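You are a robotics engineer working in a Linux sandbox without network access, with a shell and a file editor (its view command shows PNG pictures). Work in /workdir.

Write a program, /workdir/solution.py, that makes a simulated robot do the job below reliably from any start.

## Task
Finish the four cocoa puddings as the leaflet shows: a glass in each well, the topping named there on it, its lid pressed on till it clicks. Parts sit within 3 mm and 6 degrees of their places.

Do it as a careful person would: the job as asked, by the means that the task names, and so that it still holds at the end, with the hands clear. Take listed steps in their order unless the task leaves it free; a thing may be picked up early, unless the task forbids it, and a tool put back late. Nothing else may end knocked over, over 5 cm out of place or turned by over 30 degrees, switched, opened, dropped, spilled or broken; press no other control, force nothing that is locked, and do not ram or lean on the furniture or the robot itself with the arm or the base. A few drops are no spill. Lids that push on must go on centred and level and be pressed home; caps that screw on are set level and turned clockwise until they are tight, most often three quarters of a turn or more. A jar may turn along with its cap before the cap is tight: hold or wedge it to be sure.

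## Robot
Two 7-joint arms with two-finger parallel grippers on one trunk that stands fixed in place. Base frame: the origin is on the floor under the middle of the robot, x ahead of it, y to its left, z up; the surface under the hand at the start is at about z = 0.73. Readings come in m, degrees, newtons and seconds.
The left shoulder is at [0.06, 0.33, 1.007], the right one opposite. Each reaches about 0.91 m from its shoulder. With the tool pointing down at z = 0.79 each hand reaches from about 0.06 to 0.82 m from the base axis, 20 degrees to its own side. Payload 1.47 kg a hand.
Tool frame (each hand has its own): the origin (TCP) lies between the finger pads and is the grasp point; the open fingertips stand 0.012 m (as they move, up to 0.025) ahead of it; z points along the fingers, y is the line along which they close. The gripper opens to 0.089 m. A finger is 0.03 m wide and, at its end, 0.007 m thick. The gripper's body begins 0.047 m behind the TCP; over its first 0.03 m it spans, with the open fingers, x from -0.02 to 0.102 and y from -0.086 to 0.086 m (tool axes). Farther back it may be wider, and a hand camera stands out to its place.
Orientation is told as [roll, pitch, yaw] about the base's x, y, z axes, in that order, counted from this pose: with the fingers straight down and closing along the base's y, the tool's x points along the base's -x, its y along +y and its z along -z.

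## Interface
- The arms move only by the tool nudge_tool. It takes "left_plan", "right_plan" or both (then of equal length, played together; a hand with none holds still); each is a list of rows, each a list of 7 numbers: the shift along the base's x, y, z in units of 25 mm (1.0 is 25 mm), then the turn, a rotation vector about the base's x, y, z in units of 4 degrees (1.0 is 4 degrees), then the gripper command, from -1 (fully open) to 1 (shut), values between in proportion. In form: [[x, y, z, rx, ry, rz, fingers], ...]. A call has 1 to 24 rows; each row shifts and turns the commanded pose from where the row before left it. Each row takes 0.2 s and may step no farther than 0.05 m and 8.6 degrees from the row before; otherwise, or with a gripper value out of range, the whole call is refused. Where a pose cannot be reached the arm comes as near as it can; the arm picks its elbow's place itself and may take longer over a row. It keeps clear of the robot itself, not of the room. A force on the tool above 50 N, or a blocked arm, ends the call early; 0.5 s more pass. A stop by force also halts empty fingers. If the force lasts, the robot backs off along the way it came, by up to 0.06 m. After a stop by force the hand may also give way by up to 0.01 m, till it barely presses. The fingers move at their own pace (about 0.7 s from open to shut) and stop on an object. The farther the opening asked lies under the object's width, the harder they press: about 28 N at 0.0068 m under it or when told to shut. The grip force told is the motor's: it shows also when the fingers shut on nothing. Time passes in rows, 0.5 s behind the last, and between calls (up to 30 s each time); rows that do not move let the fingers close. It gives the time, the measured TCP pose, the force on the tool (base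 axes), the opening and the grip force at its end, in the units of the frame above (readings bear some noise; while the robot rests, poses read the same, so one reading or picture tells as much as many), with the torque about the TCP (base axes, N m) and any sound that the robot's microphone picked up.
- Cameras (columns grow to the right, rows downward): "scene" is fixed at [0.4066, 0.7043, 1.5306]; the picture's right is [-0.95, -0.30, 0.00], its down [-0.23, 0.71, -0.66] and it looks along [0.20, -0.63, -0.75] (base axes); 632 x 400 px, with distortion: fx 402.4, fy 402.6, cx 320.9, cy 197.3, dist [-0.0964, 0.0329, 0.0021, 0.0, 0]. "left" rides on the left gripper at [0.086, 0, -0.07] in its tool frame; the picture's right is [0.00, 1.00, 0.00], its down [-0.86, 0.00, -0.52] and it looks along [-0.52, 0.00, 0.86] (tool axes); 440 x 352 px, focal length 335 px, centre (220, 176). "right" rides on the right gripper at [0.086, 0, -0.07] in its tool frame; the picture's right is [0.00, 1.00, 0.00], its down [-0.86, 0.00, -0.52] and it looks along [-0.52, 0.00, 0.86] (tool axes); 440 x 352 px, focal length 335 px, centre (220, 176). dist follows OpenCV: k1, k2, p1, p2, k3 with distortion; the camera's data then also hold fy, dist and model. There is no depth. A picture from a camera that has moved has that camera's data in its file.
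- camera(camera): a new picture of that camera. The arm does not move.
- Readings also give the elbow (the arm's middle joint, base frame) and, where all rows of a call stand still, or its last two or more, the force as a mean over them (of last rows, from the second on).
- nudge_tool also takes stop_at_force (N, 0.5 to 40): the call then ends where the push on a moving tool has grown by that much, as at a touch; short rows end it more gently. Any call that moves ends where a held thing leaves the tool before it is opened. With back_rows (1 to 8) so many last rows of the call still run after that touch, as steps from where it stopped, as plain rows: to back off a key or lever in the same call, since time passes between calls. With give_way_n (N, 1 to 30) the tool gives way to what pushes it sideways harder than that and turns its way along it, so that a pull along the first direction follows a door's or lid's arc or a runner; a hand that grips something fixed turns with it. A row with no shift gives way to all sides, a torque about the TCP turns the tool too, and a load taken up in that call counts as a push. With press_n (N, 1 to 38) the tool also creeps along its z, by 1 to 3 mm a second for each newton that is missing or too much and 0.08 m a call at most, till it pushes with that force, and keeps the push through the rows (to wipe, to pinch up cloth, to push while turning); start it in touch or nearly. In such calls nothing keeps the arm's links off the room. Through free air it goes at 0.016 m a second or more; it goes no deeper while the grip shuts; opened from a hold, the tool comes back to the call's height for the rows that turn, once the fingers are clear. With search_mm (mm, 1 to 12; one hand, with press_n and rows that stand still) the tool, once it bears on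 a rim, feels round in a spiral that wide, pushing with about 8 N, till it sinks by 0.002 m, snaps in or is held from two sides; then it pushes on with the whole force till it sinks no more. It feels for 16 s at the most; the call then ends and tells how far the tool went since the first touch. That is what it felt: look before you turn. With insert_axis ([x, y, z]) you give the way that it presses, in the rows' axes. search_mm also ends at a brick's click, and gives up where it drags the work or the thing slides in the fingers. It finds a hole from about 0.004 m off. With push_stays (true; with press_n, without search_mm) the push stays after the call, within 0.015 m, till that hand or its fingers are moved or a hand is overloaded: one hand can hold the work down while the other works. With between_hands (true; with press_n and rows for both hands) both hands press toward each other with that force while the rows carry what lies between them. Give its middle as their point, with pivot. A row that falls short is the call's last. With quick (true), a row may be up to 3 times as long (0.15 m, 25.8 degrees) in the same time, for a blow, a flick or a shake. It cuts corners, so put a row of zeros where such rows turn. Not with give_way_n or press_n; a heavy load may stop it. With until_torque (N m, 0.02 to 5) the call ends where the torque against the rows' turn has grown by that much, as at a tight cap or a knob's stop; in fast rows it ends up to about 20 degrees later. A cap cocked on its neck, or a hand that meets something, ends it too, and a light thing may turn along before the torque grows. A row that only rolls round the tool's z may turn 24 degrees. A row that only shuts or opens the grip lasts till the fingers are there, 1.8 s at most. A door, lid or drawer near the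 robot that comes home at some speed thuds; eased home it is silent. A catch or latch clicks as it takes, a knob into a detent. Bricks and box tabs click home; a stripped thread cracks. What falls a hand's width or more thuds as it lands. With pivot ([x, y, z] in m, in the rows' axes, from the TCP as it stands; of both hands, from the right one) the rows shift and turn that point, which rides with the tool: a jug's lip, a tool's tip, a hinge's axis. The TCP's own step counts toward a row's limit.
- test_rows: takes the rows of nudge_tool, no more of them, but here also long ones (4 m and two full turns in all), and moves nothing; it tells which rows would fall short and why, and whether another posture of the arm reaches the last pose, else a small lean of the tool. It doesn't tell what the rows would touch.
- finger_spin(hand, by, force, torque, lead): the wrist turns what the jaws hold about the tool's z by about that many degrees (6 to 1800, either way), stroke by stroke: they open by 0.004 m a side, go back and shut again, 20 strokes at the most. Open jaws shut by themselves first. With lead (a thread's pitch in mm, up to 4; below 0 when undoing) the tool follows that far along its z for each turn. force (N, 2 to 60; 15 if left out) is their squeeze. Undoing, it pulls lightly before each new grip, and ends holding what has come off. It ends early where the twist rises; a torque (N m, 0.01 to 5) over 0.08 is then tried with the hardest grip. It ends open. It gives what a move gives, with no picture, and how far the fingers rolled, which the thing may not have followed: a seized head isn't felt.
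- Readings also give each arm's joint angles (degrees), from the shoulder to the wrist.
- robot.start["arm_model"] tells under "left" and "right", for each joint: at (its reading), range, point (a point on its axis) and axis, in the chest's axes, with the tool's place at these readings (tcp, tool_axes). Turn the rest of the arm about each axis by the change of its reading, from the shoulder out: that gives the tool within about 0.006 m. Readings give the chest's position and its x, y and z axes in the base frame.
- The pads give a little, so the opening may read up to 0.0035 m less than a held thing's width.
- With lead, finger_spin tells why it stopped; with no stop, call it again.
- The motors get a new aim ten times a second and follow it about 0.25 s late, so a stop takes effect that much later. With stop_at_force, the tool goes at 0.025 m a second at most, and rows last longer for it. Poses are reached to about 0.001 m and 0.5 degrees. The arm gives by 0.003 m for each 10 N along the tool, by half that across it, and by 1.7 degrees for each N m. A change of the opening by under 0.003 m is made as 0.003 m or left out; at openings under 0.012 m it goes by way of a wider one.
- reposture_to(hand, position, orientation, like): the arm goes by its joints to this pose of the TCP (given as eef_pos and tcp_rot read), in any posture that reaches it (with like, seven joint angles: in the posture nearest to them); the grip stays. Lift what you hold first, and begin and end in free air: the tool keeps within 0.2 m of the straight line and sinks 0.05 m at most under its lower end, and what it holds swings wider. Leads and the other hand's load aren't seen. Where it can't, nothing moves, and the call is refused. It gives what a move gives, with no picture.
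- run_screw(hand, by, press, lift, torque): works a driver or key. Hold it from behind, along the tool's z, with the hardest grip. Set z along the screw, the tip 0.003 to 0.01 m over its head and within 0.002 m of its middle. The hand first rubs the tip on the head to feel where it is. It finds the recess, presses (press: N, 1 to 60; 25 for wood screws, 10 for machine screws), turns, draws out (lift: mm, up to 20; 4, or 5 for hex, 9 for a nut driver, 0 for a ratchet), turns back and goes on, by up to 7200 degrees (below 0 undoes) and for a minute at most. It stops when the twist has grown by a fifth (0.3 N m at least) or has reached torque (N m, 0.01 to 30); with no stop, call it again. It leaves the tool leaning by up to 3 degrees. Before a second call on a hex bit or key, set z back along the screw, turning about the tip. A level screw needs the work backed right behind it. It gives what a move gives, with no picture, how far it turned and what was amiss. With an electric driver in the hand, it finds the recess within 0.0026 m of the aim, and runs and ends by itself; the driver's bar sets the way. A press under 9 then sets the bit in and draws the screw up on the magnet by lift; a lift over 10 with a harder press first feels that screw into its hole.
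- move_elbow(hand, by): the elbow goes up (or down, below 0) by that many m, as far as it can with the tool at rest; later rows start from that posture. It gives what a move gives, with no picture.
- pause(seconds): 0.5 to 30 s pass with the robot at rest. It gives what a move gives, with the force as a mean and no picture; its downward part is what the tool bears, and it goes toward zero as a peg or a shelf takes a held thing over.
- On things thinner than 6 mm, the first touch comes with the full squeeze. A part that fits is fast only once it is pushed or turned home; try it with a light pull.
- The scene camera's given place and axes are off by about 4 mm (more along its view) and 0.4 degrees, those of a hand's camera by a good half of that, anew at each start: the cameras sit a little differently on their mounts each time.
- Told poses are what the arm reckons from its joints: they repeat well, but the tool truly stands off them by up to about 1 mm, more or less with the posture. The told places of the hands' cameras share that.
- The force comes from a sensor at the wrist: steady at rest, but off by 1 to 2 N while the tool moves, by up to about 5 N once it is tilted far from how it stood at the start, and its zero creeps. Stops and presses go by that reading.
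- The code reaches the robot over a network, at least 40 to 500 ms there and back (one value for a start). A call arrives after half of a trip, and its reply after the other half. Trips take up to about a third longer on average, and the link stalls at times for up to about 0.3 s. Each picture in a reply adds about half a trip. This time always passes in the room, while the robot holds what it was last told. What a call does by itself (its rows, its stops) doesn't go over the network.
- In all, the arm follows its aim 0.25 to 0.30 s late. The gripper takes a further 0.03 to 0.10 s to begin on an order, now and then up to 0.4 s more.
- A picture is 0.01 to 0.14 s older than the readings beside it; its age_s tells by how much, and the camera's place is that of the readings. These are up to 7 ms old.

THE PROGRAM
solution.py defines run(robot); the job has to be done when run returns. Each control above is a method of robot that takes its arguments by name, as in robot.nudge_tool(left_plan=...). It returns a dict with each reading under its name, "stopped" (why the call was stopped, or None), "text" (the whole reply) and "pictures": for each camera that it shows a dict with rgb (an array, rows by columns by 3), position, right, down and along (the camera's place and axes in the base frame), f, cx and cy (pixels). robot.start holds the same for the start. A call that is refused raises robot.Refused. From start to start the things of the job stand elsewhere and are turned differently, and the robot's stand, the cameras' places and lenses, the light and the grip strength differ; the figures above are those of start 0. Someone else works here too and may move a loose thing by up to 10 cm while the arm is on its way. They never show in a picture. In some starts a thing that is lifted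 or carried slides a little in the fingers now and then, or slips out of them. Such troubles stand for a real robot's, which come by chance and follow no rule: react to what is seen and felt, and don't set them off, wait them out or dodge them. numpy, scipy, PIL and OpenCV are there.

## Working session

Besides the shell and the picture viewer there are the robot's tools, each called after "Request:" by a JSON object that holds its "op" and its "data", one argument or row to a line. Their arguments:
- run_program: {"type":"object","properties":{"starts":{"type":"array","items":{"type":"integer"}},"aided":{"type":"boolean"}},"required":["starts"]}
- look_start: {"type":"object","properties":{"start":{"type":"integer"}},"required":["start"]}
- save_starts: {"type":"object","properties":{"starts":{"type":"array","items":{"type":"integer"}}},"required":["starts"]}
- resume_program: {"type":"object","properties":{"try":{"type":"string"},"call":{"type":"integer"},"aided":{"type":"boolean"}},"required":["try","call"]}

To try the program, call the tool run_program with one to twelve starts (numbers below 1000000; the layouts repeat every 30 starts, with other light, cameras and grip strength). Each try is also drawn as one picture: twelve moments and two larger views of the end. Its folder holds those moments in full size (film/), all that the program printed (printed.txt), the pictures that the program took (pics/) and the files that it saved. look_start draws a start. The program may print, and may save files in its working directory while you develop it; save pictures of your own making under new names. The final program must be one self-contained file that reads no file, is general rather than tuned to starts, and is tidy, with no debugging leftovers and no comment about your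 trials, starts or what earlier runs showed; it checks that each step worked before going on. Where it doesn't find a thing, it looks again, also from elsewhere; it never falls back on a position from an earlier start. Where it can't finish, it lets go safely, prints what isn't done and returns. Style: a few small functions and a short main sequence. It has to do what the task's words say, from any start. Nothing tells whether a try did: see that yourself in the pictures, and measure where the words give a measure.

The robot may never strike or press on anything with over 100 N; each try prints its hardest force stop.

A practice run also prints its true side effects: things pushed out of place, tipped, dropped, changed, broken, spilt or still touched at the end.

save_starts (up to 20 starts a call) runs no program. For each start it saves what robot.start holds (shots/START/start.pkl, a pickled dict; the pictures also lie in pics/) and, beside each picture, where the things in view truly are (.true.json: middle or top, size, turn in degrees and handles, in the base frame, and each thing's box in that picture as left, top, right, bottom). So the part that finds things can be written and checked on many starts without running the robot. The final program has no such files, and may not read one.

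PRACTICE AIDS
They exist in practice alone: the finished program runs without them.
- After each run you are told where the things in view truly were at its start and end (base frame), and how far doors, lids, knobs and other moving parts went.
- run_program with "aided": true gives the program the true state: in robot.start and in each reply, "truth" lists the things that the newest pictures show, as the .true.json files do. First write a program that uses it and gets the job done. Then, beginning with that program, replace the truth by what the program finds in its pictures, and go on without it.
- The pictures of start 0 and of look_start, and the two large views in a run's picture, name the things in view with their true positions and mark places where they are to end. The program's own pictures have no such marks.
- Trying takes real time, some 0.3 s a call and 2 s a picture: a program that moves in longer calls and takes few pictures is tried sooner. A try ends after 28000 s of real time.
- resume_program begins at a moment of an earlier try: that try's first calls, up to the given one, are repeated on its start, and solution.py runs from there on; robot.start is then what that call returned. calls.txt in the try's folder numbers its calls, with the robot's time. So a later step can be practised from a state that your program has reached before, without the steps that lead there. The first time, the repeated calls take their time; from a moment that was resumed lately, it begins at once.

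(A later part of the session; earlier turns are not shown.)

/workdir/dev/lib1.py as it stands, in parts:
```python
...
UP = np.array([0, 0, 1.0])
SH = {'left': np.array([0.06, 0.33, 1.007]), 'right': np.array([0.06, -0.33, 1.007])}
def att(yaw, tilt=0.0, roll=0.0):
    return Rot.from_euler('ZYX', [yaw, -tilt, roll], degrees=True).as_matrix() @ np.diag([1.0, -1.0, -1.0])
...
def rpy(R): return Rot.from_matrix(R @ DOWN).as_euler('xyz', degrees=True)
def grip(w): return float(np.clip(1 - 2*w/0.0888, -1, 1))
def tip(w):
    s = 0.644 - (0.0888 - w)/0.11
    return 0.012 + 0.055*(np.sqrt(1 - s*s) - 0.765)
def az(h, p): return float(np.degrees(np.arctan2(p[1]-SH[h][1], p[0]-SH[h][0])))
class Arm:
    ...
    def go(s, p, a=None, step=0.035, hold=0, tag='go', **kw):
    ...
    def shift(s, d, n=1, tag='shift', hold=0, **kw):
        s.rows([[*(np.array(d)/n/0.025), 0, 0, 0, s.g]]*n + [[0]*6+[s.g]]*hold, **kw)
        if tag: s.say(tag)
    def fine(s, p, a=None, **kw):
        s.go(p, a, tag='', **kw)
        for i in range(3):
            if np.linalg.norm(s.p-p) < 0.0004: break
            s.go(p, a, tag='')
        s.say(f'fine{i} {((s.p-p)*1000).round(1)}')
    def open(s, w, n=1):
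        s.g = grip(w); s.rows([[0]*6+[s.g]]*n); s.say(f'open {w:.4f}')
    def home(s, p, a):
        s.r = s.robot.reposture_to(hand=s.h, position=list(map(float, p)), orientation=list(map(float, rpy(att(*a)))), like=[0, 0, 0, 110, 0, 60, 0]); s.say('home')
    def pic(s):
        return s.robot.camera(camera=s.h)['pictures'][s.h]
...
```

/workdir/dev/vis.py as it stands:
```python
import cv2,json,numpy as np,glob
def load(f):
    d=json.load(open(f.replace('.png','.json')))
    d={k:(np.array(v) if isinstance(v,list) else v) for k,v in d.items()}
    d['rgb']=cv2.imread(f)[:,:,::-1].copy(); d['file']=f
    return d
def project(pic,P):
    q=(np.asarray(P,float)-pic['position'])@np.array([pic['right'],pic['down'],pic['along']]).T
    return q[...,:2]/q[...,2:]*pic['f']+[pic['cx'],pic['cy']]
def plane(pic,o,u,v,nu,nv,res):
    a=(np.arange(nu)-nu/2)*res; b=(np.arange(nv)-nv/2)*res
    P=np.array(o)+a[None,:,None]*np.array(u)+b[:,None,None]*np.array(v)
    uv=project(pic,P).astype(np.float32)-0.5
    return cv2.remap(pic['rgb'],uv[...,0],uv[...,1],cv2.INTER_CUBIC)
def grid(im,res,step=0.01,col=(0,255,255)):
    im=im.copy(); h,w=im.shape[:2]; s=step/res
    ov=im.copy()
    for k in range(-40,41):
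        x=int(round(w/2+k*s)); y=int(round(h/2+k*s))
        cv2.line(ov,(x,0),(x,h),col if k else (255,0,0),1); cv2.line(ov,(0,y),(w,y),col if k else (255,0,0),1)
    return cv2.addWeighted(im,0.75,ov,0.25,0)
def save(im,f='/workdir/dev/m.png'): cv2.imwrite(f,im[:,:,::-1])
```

View /workdir/dev/m.png

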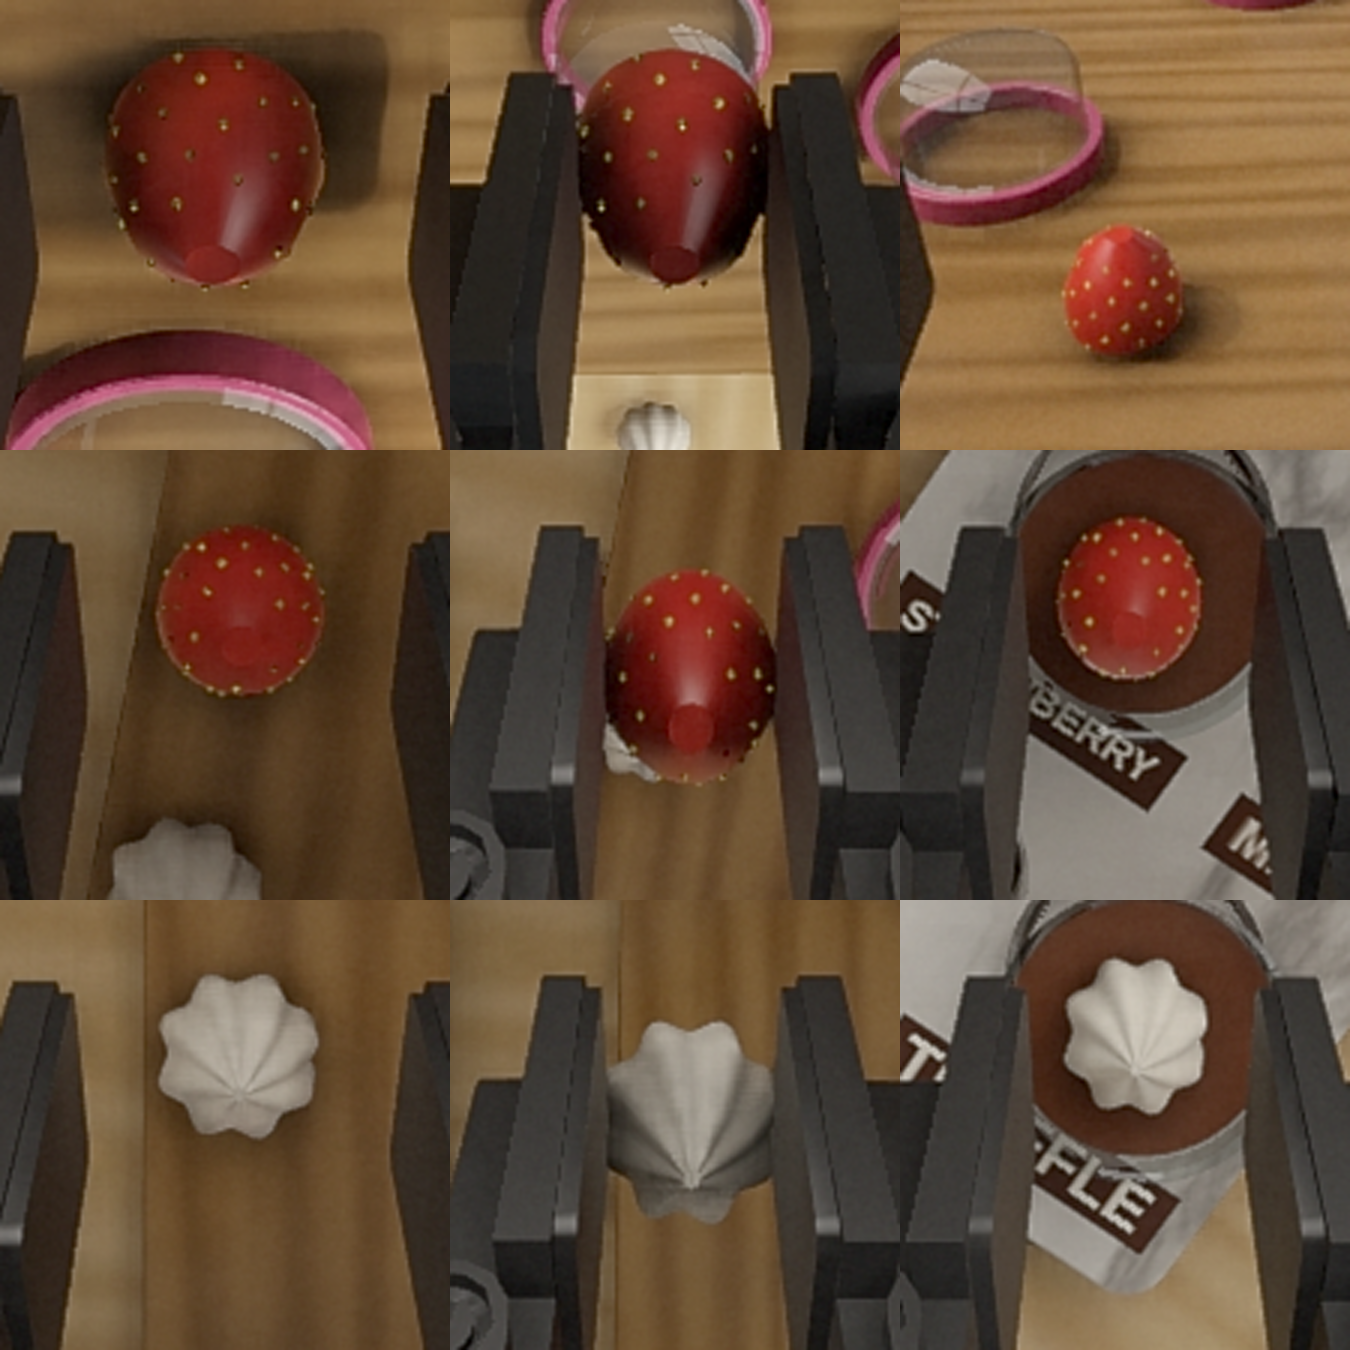

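```bash
cd /workdir
cat > dev/exp6.py <<'E'
def run(robot):
    Rr = Arm(robot, 'right')
    Rr.home([0.5, -0.33, 1.0], (0, 31))
    for name, p, w, h0, yaw in [('straw', (0.724, -0.087, 0.74), 0.026, 0.003, 10), ('mer', (0.672, -0.087, 0.74), 0.025, 0.003, 0), ('mac', (0.578, -0.353, 0.73), 0.030, 0.008, 0), ('tru', (0.653, -0.346, 0.73), 0.026, 0.006, 0)]:
        a = (yaw, 25)
        def tcp(b, a):
            R = att(*a); out = np.array([np.cos(np.radians(a[0])), np.sin(np.radians(a[0])), 0])
            return np.array(b) + UP*h0 - out*0.005 - R @ [-0.0155, 0, tip(w)-0.0005]
        Rr.g = grip(0.04)
        Rr.go(tcp(p, a) + [0, 0, 0.08], a, tag='')
        Rr.fine(tcp(p, a) + [0, 0, 0.03], a)
        Rr.fine(tcp(p, a), a); Rr.pic()
        def st(): return f"{Rr.w*1000:.1f}/{Rr.r['right_grip_force']}"
        def op(w):
            Rr.g = grip(w); Rr.shift([0, 0, 0], 3, tag=''); return st()
        for sq in (0.0005, 0.001, 0.0015, 0.002, 0.0025, 0.003):
            s = [op(w - sq + 0.0035), op(w - sq)]
            Rr.shift([0, 0, 0.01], 2, tag=''); s.append(st() + (Rr.r['stopped'] or '')[30:60])
            Rr.pic()
            Rr.shift([0, 0, -0.01], 2, tag=''); s.append(st())
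            s.append(op(w + 0.008)); Rr.pic()
            print(name, sq, s)
        Rr.shift([0, 0, 0.08], 3, tag='')
E
cat dev/lib1.py dev/exp6.py > solution.py
```

```text
(no output)
```

Request:
{"op": "run_program", "data": {
  "starts": [22]
}}

```text
start 22: the program ran to its end; ended at 192 s after 212 calls; force stops 0; side effects: pud meringue broken; picture: runs/009_start22/film.png
truly, at the start (base frame, m): marble serving block middle [0.615, 0.065, 0.743], turned -90.0 degrees; glass of cocoa pudding middle [0.555, 0.331, 0.771], turned -19.0 degrees; strawberry middle [0.724, -0.087, 0.752], turned 169.0 degrees; glass of cocoa pudding middle [0.555, 0.233, 0.771], turned -90.0 degrees; meringue middle [0.672, -0.087, 0.752], turned 26.0 degrees; glass of cocoa pudding middle [0.665, 0.321, 0.771], turned -90.0 degrees; pistachio macaron middle [0.578, -0.353, 0.739], turned -55.0 degrees; glass of cocoa pudding middle [0.665, 0.233, 0.771], turned -90.0 degrees; chocolate truffle middle [0.653, -0.346, 0.741], turned -117.0 degrees; dome lid middle [0.615, -0.158, 0.757], turned -91.0 degrees; dome lid middle [0.585, -0.246, 0.757], turned -157.0 degrees; dome lid middle [0.715, -0.159, 0.757], turned -91.0 degrees; dome lid middle [0.781, -0.283, 0.753], turned 112.0 degrees; topping board middle [0.614, -0.2, 0.735], turned -91.0 degrees; glass board middle [0.615, 0.277, 0.735], turned -90.0 degrees
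truly, at the end (base frame, m): marble serving block middle [0.615, 0.065, 0.743], turned -90.0 degrees; glass of cocoa pudding middle [0.555, 0.331, 0.771], turned -19.0 degrees; glass of cocoa pudding middle [0.555, 0.233, 0.771], turned -90.0 degrees; meringue middle [0.677, -0.094, 0.752], turned 24.0 degrees; glass of cocoa pudding middle [0.665, 0.321, 0.771], turned -90.0 degrees; pistachio macaron middle [0.577, -0.354, 0.739], turned -45.0 degrees; glass of cocoa pudding middle [0.665, 0.233, 0.771], turned -90.0 degrees; chocolate truffle middle [0.655, -0.351, 0.741], turned -119.0 degrees; dome lid middle [0.62, -0.165, 0.757], turned -91.0 degrees; dome lid middle [0.589, -0.253, 0.757], turned -158.0 degrees; dome lid middle [0.72, -0.167, 0.757], turned -91.0 degrees; dome lid middle [0.783, -0.288, 0.753], turned 120.0 degrees; topping board middle [0.619, -0.207, 0.735], turned -91.0 degrees; glass board middle [0.615, 0.277, 0.735], turned -90.0 degrees
', '25.5/0.5', '34.5/0.0']
straw 0.001 ['28.4/0.1', '25.5/0.6', '25.5/0.5', '25.5/0.2', '33.6/0.0']
straw 0.0015 ['27.5/0.1', '24.4/0.1', '24.4/0.1', '24.4/0.0', '33.6/0.1']
straw 0.002 ['27.5/0.1', '23.5/0.1', '23.5/0.4', '23.5/0.3', '33.6/0.0']
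straw 0.0025 ['26.4/0.0', '23.5/0.1', '23.5/0.5', '23.5/0.1', '33.6/0.0']
straw 0.003 ['26.7/0.0', '23.2/1.3', '23.2/1.3', '23.2/1.2', '33.9/0.0']
fine2 [0.2 0.8 0.1] r 54.0 [0.671, -0.0862, 0.8017] [ 0.1 25.1 -0.1] F [-0.3, 0.0, 0.0] w 0.04 0.1 q [ -6  42  33 100 -62  32  67]  
fine2 [0.3 0.5 0.1] r 57.2 [0.6711, -0.0865, 0.7717] [ 0.1 25.1 -0.1] F [-0.3, -0.1, 0.2] w 0.04 0.0 q [ -4  45  30  99 -65  30  70]  
mer 0.0005 ['28.1/0.0', '24.4/0.3', '24.4/0.1', '24.4/0.8', '33.1/0.1']
mer 0.001 ['27.3/0.0', '24.4/0.5', '24.4/0.2', '24.4/0.1', '33.1/0.1']
mer 0.0015 ['27.3/0.1', '24.1/1.0', '24.1/1.9', '24.1/2.2', '32.8/0.0']
mer 0.002 ['26.7/0.1', '24.1/2.4', '24.1/2.4', '24.1/2.7', '32.8/0.0']
mer 0.0025 ['25.5/0.0', '22.9/0.0', '22.9/0.0', '22.9/0.0', '32.8/0.0']
mer 0.003 ['26.1/0.1', '22.0/0.3', '22.0/0.1', '22.0/0.1', '32.8/0.1']
fine2 [-0.3 -0.5  0.2] r 100.7 [0.5766, -0.3535, 0.7966] [-0.1 24.7  0. ] F [0.3, 0.0, 0.1] w 0.04 0.0 q [-40  22  30 134 -58   6  43]  
fine2 [0.9 0.6 1.3] r 103.8 [0.5778, -0.3524, 0.7677] [-0.1 25.1  0.1] F [1.3, 1.4, 10.8] w 0.0409 1.2 q [-32  26  20 130 -72   2  57]  
mac 0.0005 ['33.6/2.4', '30.7/2.7', '29.6/0.1', '29.6/0.1', '37.7/0.0']
mac 0.001 ['32.5/0.0', '29.6/0.1', '29.6/0.1', '29.6/0.0', '38.0/0.1']
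mac 0.0015 ['31.9/0.2', '29.3/2.0', '29.3/2.0', '29.3/2.0', '37.7/0.0']
mac 0.002 ['31.6/0.1', '28.7/2.6', '28.7/2.2', '28.7/2.5', '37.7/0.2']
mac 0.0025 ['30.7/0.1', '28.7/4.7', '28.7/5.1', '28.7/5.1', '38.0/0.0']
mac 0.003 ['29.9/0.0', '28.4/6.3', '28.4/7.0', '28.4/6.9', '38.0/0.1']
fine2 [-0.2  0.4  0.4] r 146.5 [0.6516, -0.3456, 0.795] [ 0.1 24.9 -0.2] F [0.0, -0.1, -0.1] w 0.0412 0.2 q [-35  32  30 118 -54  13  38]  
fine2 [0.5 2.  2.8] r 150.2 [0.6523, -0.344, 0.7674] [ 0.3 25.2  0. ] F [-5.3, 5.6, 18.5] w 0.0409 4.7 q [-31  36  25 116 -60  10  44]  
tru 0.0005 ['30.7/5.3', '27.3/4.2', '26.1/0.6', '27.3/4.0', '33.9/0.0']
tru 0.001 ['28.7/0.1', '25.2/0.4', '25.2/0.5', '26.4/3.3', '34.5/0.1']
tru 0.0015 ['28.7/1.2', '25.2/0.3', '24.9/0.6', '26.1/3.1', '33.6/0.0']
tru 0.002 ['27.5/0.1', '24.1/0.5', '24.1/0.1', '25.2/3.8', '33.9/0.1']
tru 0.0025 ['27.5/0.8', '24.1/0.8', '23.5/1.3', '24.9/3.1', '33.6/0.0']
tru 0.003 ['26.7/0.1', '23.5/1.7', '23.5/1.9', '24.4/3.8', '33.9/0.1']
```

```bash
cd /workdir; python3 - <<'E'
import sys; sys.path.insert(0,'dev')
from vis import *
fs=sorted(glob.glob('runs/009_start22/pics/*right.png'))[1:]
o=[]
for f in fs:
    im=load(f)['rgb']; im=(255*(im/255.)**0.7).astype(np.uint8)
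    o.append(cv2.resize(im[210:330,165:275],None,fx=1.3,fy=1.3,interpolation=cv2.INTER_CUBIC))
save(np.vstack([np.hstack(o[i*13:i*13+13]) for i in range(4)]))
E
grep -v "^fine\|^home" runs/009_start22/printed.txt | head -8
```

```text
straw 0.0005 ['29.3/0.1', '25.5/1.1', '25.5/0.9', '25.5/0.5', '34.5/0.0']
straw 0.001 ['28.4/0.1', '25.5/0.6', '25.5/0.5', '25.5/0.2', '33.6/0.0']
straw 0.0015 ['27.5/0.1', '24.4/0.1', '24.4/0.1', '24.4/0.0', '33.6/0.1']
straw 0.002 ['27.5/0.1', '23.5/0.1', '23.5/0.4', '23.5/0.3', '33.6/0.0']
straw 0.0025 ['26.4/0.0', '23.5/0.1', '23.5/0.5', '23.5/0.1', '33.6/0.0']
straw 0.003 ['26.7/0.0', '23.2/1.3', '23.2/1.3', '23.2/1.2', '33.9/0.0']
mer 0.0005 ['28.1/0.0', '24.4/0.3', '24.4/0.1', '24.4/0.8', '33.1/0.1']
mer 0.001 ['27.3/0.0', '24.4/0.5', '24.4/0.2', '24.4/0.1', '33.1/0.1']
```

View /workdir/dev/m.png

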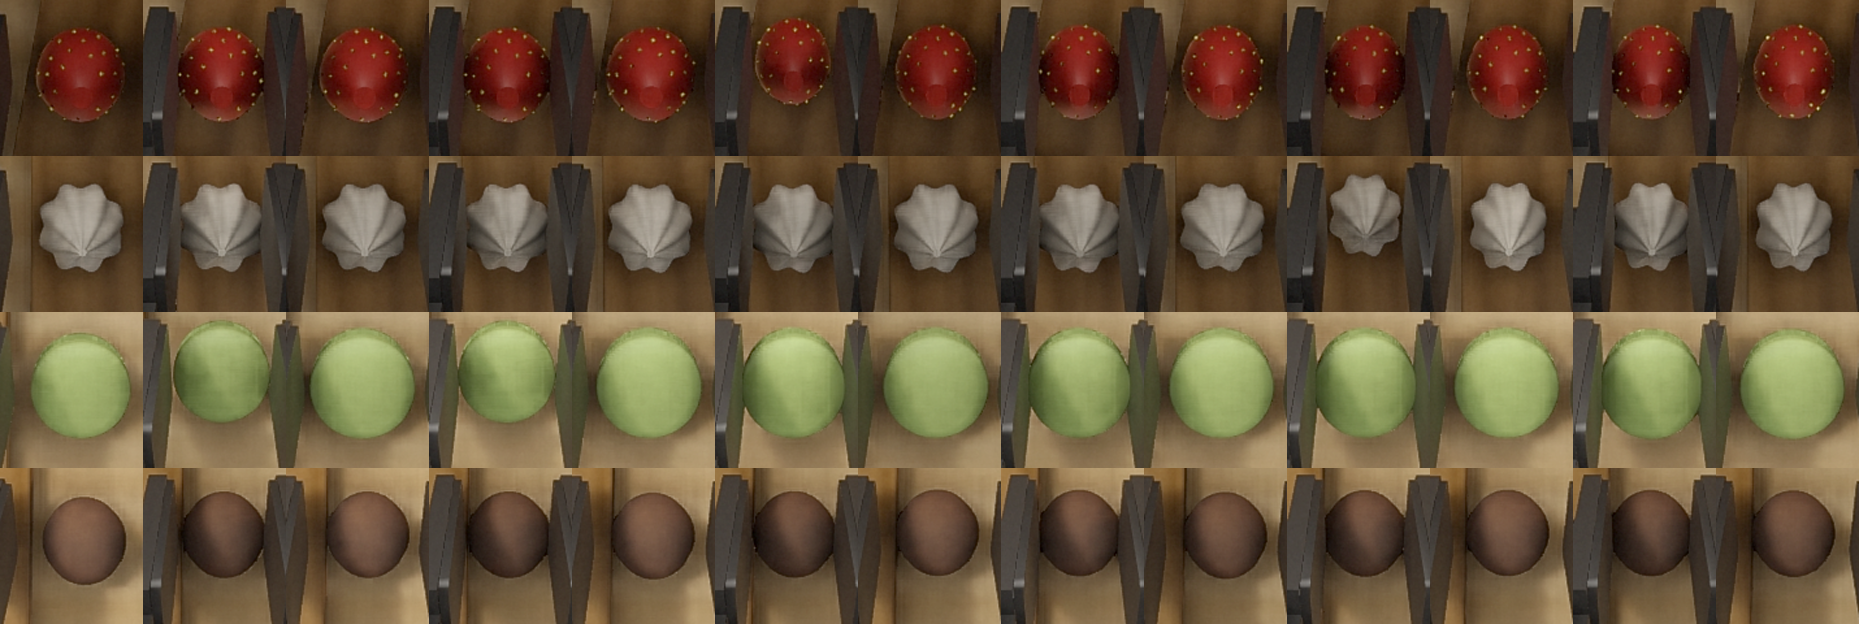

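```bash
cd /workdir
cat > dev/exp7.py <<'E'
def wrist_gap(h, p, R):
    d = p - 0.247*R[:, 2] - SH[h]
    ax = d @ R[:, 2]
    return np.hypot(ax, np.linalg.norm(d - ax*R[:, 2]) - 0.076)
def run(robot):
    L, Rr = Arm(robot, 'left'), Arm(robot, 'right')
    seen, log = {}, []
    def note(r):
        tr = r['truth'] if isinstance(r['truth'], list) else r['truth']['things']
        for t in tr: seen[(t['name'], tuple(t['centre']))] = t
        return tr
    note(robot.start)
    def shot(A, c, a, tag):
        R = att(*a); p = np.array(c) - R @ [0.086, 0, -0.07]
        back = (SH[A.h] - p) * [1, 1, 0]; back /= np.linalg.norm(back)
        for i in range(30):
            if wrist_gap(A.h, p, R) < 0.63: break
            p = p + back*0.005
        if i > 12: return
        A.go(p, a, tag='', hold=1)
        r = robot.camera(camera=A.h)
        pic = dict(r['pictures'][A.h]); pic['rgb'] = cv2.imencode('.png', pic['rgb'])[1]
        log.append(dict(tag=tag, hand=A.h, pic=pic, truth=note(r), p=A.p, R=A.R, w=A.w, q=A.r[A.h+'_joint angles'], stopped=A.r['stopped'], miss=float(np.linalg.norm(A.p-p))))
    L.home([0.45, 0.45, 1.0], (0, 31)); Rr.home([0.45, -0.45, 1.0], (0, 31))
    for c in [(0.53, 0.36), (0.72, 0.36), (0.72, 0.12), (0.53, 0.12)]:
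        shot(L, (*c, 1.10), (0, 31), 'survey')
    L.home([0.45, 0.45, 1.0], (0, 31))
    for c in [(0.53, -0.34), (0.76, -0.34), (0.76, -0.08), (0.53, -0.08)]:
        shot(Rr, (*c, 1.10), (0, 31), 'survey')
    things = list(seen.values())
    for A in (Rr, L):
        for t in things:
            n, c = t['name'], np.array(t['centre'])
            if 'board' in n or 'leaflet' in n: continue
            if (A is L) != (c[1] > 0.06 or 'block' in n or 'glass' in n): continue
            z = 0.975 if A is L else 0.94
            yaw = az(A.h, c)
            views = [(0, 31)] if 'glass' in n or 'block' in n else [(0, 31), (40, 55)] if 'lid' in n else [(0, 31), (45, 55), (-45, 55), (0, 5)]
            for dy, tilt in views:
                R = att(yaw+dy, tilt); ray = R @ [-0.46, 0, 0.89]
                shot(A, c + ray*(z - c[2])/ray[2], (yaw+dy, tilt), (n, tuple(t['centre'])))
        A.go(A.p + [0, 0, 0.08], tag='')
        A.r = robot.reposture_to(hand=A.h, position=[0.45, 0.45 if A is L else -0.45, 1.0], orientation=list(map(float, rpy(att(0, 31)))), like=[0, 0, 0, 110, 0, 60, 0])
    pickle.dump(log, open('data.pkl', 'wb'))
    print(len(log), 'pics; worst miss', round(max(l['miss'] for l in log), 4), [l['stopped'] for l in log if l['stopped']])
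E
sed "s/; s.say('home')//" dev/lib1.py > dev/lib1q.py; cat dev/lib1q.py dev/exp7.py > solution.py
```

```text
(no output)
```

Request:
{"op": "run_program", "data": {
  "starts": [1,15,13],
  "aided": true
}}

```text
start 1: the program ran to its end; ended at 150 s after 81 calls; force stops 0; side effects: none; picture: runs/010_start1/film.png
truly, at the start (base frame, m): marble serving block middle [0.666, -0.005, 0.743], turned -90.0 degrees; glass of cocoa pudding middle [0.599, 0.266, 0.771], turned -82.0 degrees; strawberry middle [0.71, -0.409, 0.742], turned -12.0 degrees; glass of cocoa pudding middle [0.611, 0.179, 0.771], turned -82.0 degrees; meringue middle [0.741, -0.131, 0.752], turned 85.0 degrees; glass of cocoa pudding middle [0.708, 0.281, 0.771], turned -82.0 degrees; pistachio macaron middle [0.522, -0.381, 0.743], turned -166.0 degrees; glass of cocoa pudding middle [0.696, 0.188, 0.771], turned 112.0 degrees; chocolate truffle middle [0.831, -0.327, 0.741], turned 50.0 degrees; dome lid middle [0.665, -0.197, 0.757], turned -90.0 degrees; dome lid middle [0.734, -0.294, 0.757], turned -30.0 degrees; dome lid middle [0.573, -0.234, 0.757], turned -128.0 degrees; dome lid middle [0.597, -0.419, 0.747], turned 167.0 degrees; topping board middle [0.665, -0.24, 0.735], turned -90.0 degrees
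truly, at the end (base frame, m): marble serving block middle [0.666, -0.005, 0.743], turned -90.0 degrees; glass of cocoa pudding middle [0.599, 0.266, 0.771], turned -82.0 degrees; strawberry middle [0.71, -0.409, 0.742], turned -12.0 degrees; glass of cocoa pudding middle [0.611, 0.179, 0.771], turned -82.0 degrees; meringue middle [0.741, -0.131, 0.752], turned 85.0 degrees; glass of cocoa pudding middle [0.708, 0.281, 0.771], turned -82.0 degrees; pistachio macaron middle [0.522, -0.381, 0.743], turned -166.0 degrees; glass of cocoa pudding middle [0.696, 0.188, 0.771], turned 112.0 degrees; chocolate truffle middle [0.831, -0.327, 0.741], turned 50.0 degrees; dome lid middle [0.665, -0.197, 0.757], turned -90.0 degrees; dome lid middle [0.734, -0.294, 0.757], turned -30.0 degrees; dome lid middle [0.573, -0.234, 0.757], turned -128.0 degrees; dome lid middle [0.597, -0.419, 0.747], turned 167.0 degrees; topping board middle [0.665, -0.24, 0.735], turned -90.0 degrees; glass board middle [0.665, 0.23, 0.735], turned -82.0 degrees
37 pics; worst miss 0.047 []

start 15: the program ran to its end; ended at 151 s after 81 calls; force stops 0; side effects: none; picture: runs/010_start15/film.png
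truly, at the start (base frame, m): marble serving block middle [0.698, 0.171, 0.743], turned -88.0 degrees; glass of cocoa pudding middle [0.616, 0.407, 0.771], turned -32.0 degrees; strawberry middle [0.782, -0.124, 0.752], turned 65.0 degrees; glass of cocoa pudding middle [0.607, 0.328, 0.771], turned -91.0 degrees; meringue middle [0.554, -0.01, 0.752], turned -90.0 degrees; glass of cocoa pudding middle [0.719, 0.414, 0.771], turned -91.0 degrees; pistachio macaron middle [0.53, -0.06, 0.749], turned -64.0 degrees; glass of cocoa pudding middle [0.692, 0.326, 0.771], turned -78.0 degrees; chocolate truffle middle [0.636, 0.063, 0.742], turned -144.0 degrees; dome lid middle [0.645, -0.057, 0.757], turned -90.0 degrees; dome lid middle [0.654, -0.133, 0.757], turned 7.0 degrees; dome lid middle [0.731, -0.01, 0.757], turned 68.0 degrees; dome lid middle [0.7, -0.259, 0.752], turned -84.0 degrees; topping board middle [0.645, -0.1, 0.735], turned -90.0 degrees
truly, at the end (base frame, m): marble serving block middle [0.698, 0.171, 0.743], turned -88.0 degrees; glass of cocoa pudding middle [0.616, 0.407, 0.771], turned -32.0 degrees; strawberry middle [0.782, -0.124, 0.752], turned 65.0 degrees; glass of cocoa pudding middle [0.607, 0.328, 0.771], turned -91.0 degrees; meringue middle [0.554, -0.01, 0.752], turned -90.0 degrees; glass of cocoa pudding middle [0.719, 0.414, 0.771], turned -91.0 degrees; pistachio macaron middle [0.53, -0.06, 0.749], turned -64.0 degrees; glass of cocoa pudding middle [0.692, 0.326, 0.771], turned -78.0 degrees; chocolate truffle middle [0.636, 0.063, 0.742], turned -144.0 degrees; dome lid middle [0.645, -0.057, 0.757], turned -90.0 degrees; dome lid middle [0.654, -0.133, 0.757], turned 7.0 degrees; dome lid middle [0.731, -0.01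, 0.757], turned 68.0 degrees; dome lid middle [0.7, -0.259, 0.752], turned -84.0 degrees; glass board middle [0.668, 0.371, 0.735], turned -91.0 degrees
37 pics; worst miss 0.0296 []

start 13: the program ran to its end; ended at 118 s after 81 calls; force stops 0; side effects: none; picture: runs/010_start13/film.png
truly, at the start (base frame, m): marble serving block middle [0.665, 0.015, 0.743], turned -90.0 degrees; glass of cocoa pudding middle [0.621, 0.264, 0.771], turned -90.0 degrees; strawberry middle [0.641, -0.386, 0.742], turned -159.0 degrees; glass of cocoa pudding middle [0.647, 0.184, 0.771], turned -15.0 degrees; meringue middle [0.793, -0.074, 0.738], turned -151.0 degrees; glass of cocoa pudding middle [0.702, 0.262, 0.771], turned -14.0 degrees; pistachio macaron middle [0.506, -0.221, 0.744], turned -147.0 degrees; glass of cocoa pudding middle [0.731, 0.177, 0.771], turned -90.0 degrees; chocolate truffle middle [0.561, -0.32, 0.751], turned -29.0 degrees; dome lid middle [0.665, -0.197, 0.757], turned -90.0 degrees; dome lid middle [0.665, -0.302, 0.757], turned -90.0 degrees; dome lid middle [0.765, -0.197, 0.757], turned -90.0 degrees; dome lid middle [0.764, -0.33, 0.757], turned -73.0 degrees; glass board middle [0.681, 0.221, 0.735], turned -90.0 degrees; topping board middle [0.665, -0.24, 0.735], turned -90.0 degrees
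truly, at the end (base frame, m): marble serving block middle [0.665, 0.015, 0.743], turned -90.0 degrees; glass of cocoa pudding middle [0.621, 0.264, 0.771], turned -90.0 degrees; strawberry middle [0.641, -0.386, 0.742], turned -159.0 degrees; glass of cocoa pudding middle [0.647, 0.184, 0.771], turned -15.0 degrees; meringue middle [0.793, -0.074, 0.738], turned -151.0 degrees; glass of cocoa pudding middle [0.702, 0.262, 0.771], turned -14.0 degrees; pistachio macaron middle [0.506, -0.221, 0.744], turned -147.0 degrees; glass of cocoa pudding middle [0.731, 0.177, 0.771], turned -90.0 degrees; chocolate truffle middle [0.561, -0.32, 0.751], turned -29.0 degrees; dome lid middle [0.665, -0.197, 0.757], turned -90.0 degrees; dome lid middle [0.665, -0.302, 0.757], turned -90.0 degrees; dome lid middle [0.765, -0.197, 0.757], turned -90.0 degrees; dome lid middle [0.764, -0.33, 0.757], turned -73.0 degrees; topping board middle [0.665, -0.24, 0.735], turned -90.0 degrees; glass board middle [0.681, 0.221, 0.735], turned -90.0 degrees
37 pics; worst miss 0.1027 []
```

```bash
cd /workdir; ls runs; ls runs/010*
```

```text
002_start1
004_start0
005_start0
006_start0
007_start22
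008_start22
009_start22
010_start1
010_start13
010_start15
runs/010_start1:
calls.txt
data.pkl
film
film.png
pics
printed.txt
solution.py

runs/010_start13:
calls.txt
data.pkl
film
film.png
pics
printed.txt
solution.py

runs/010_start15:
calls.txt
data.pkl
film
film.png
pics
printed.txt
solution.py
```

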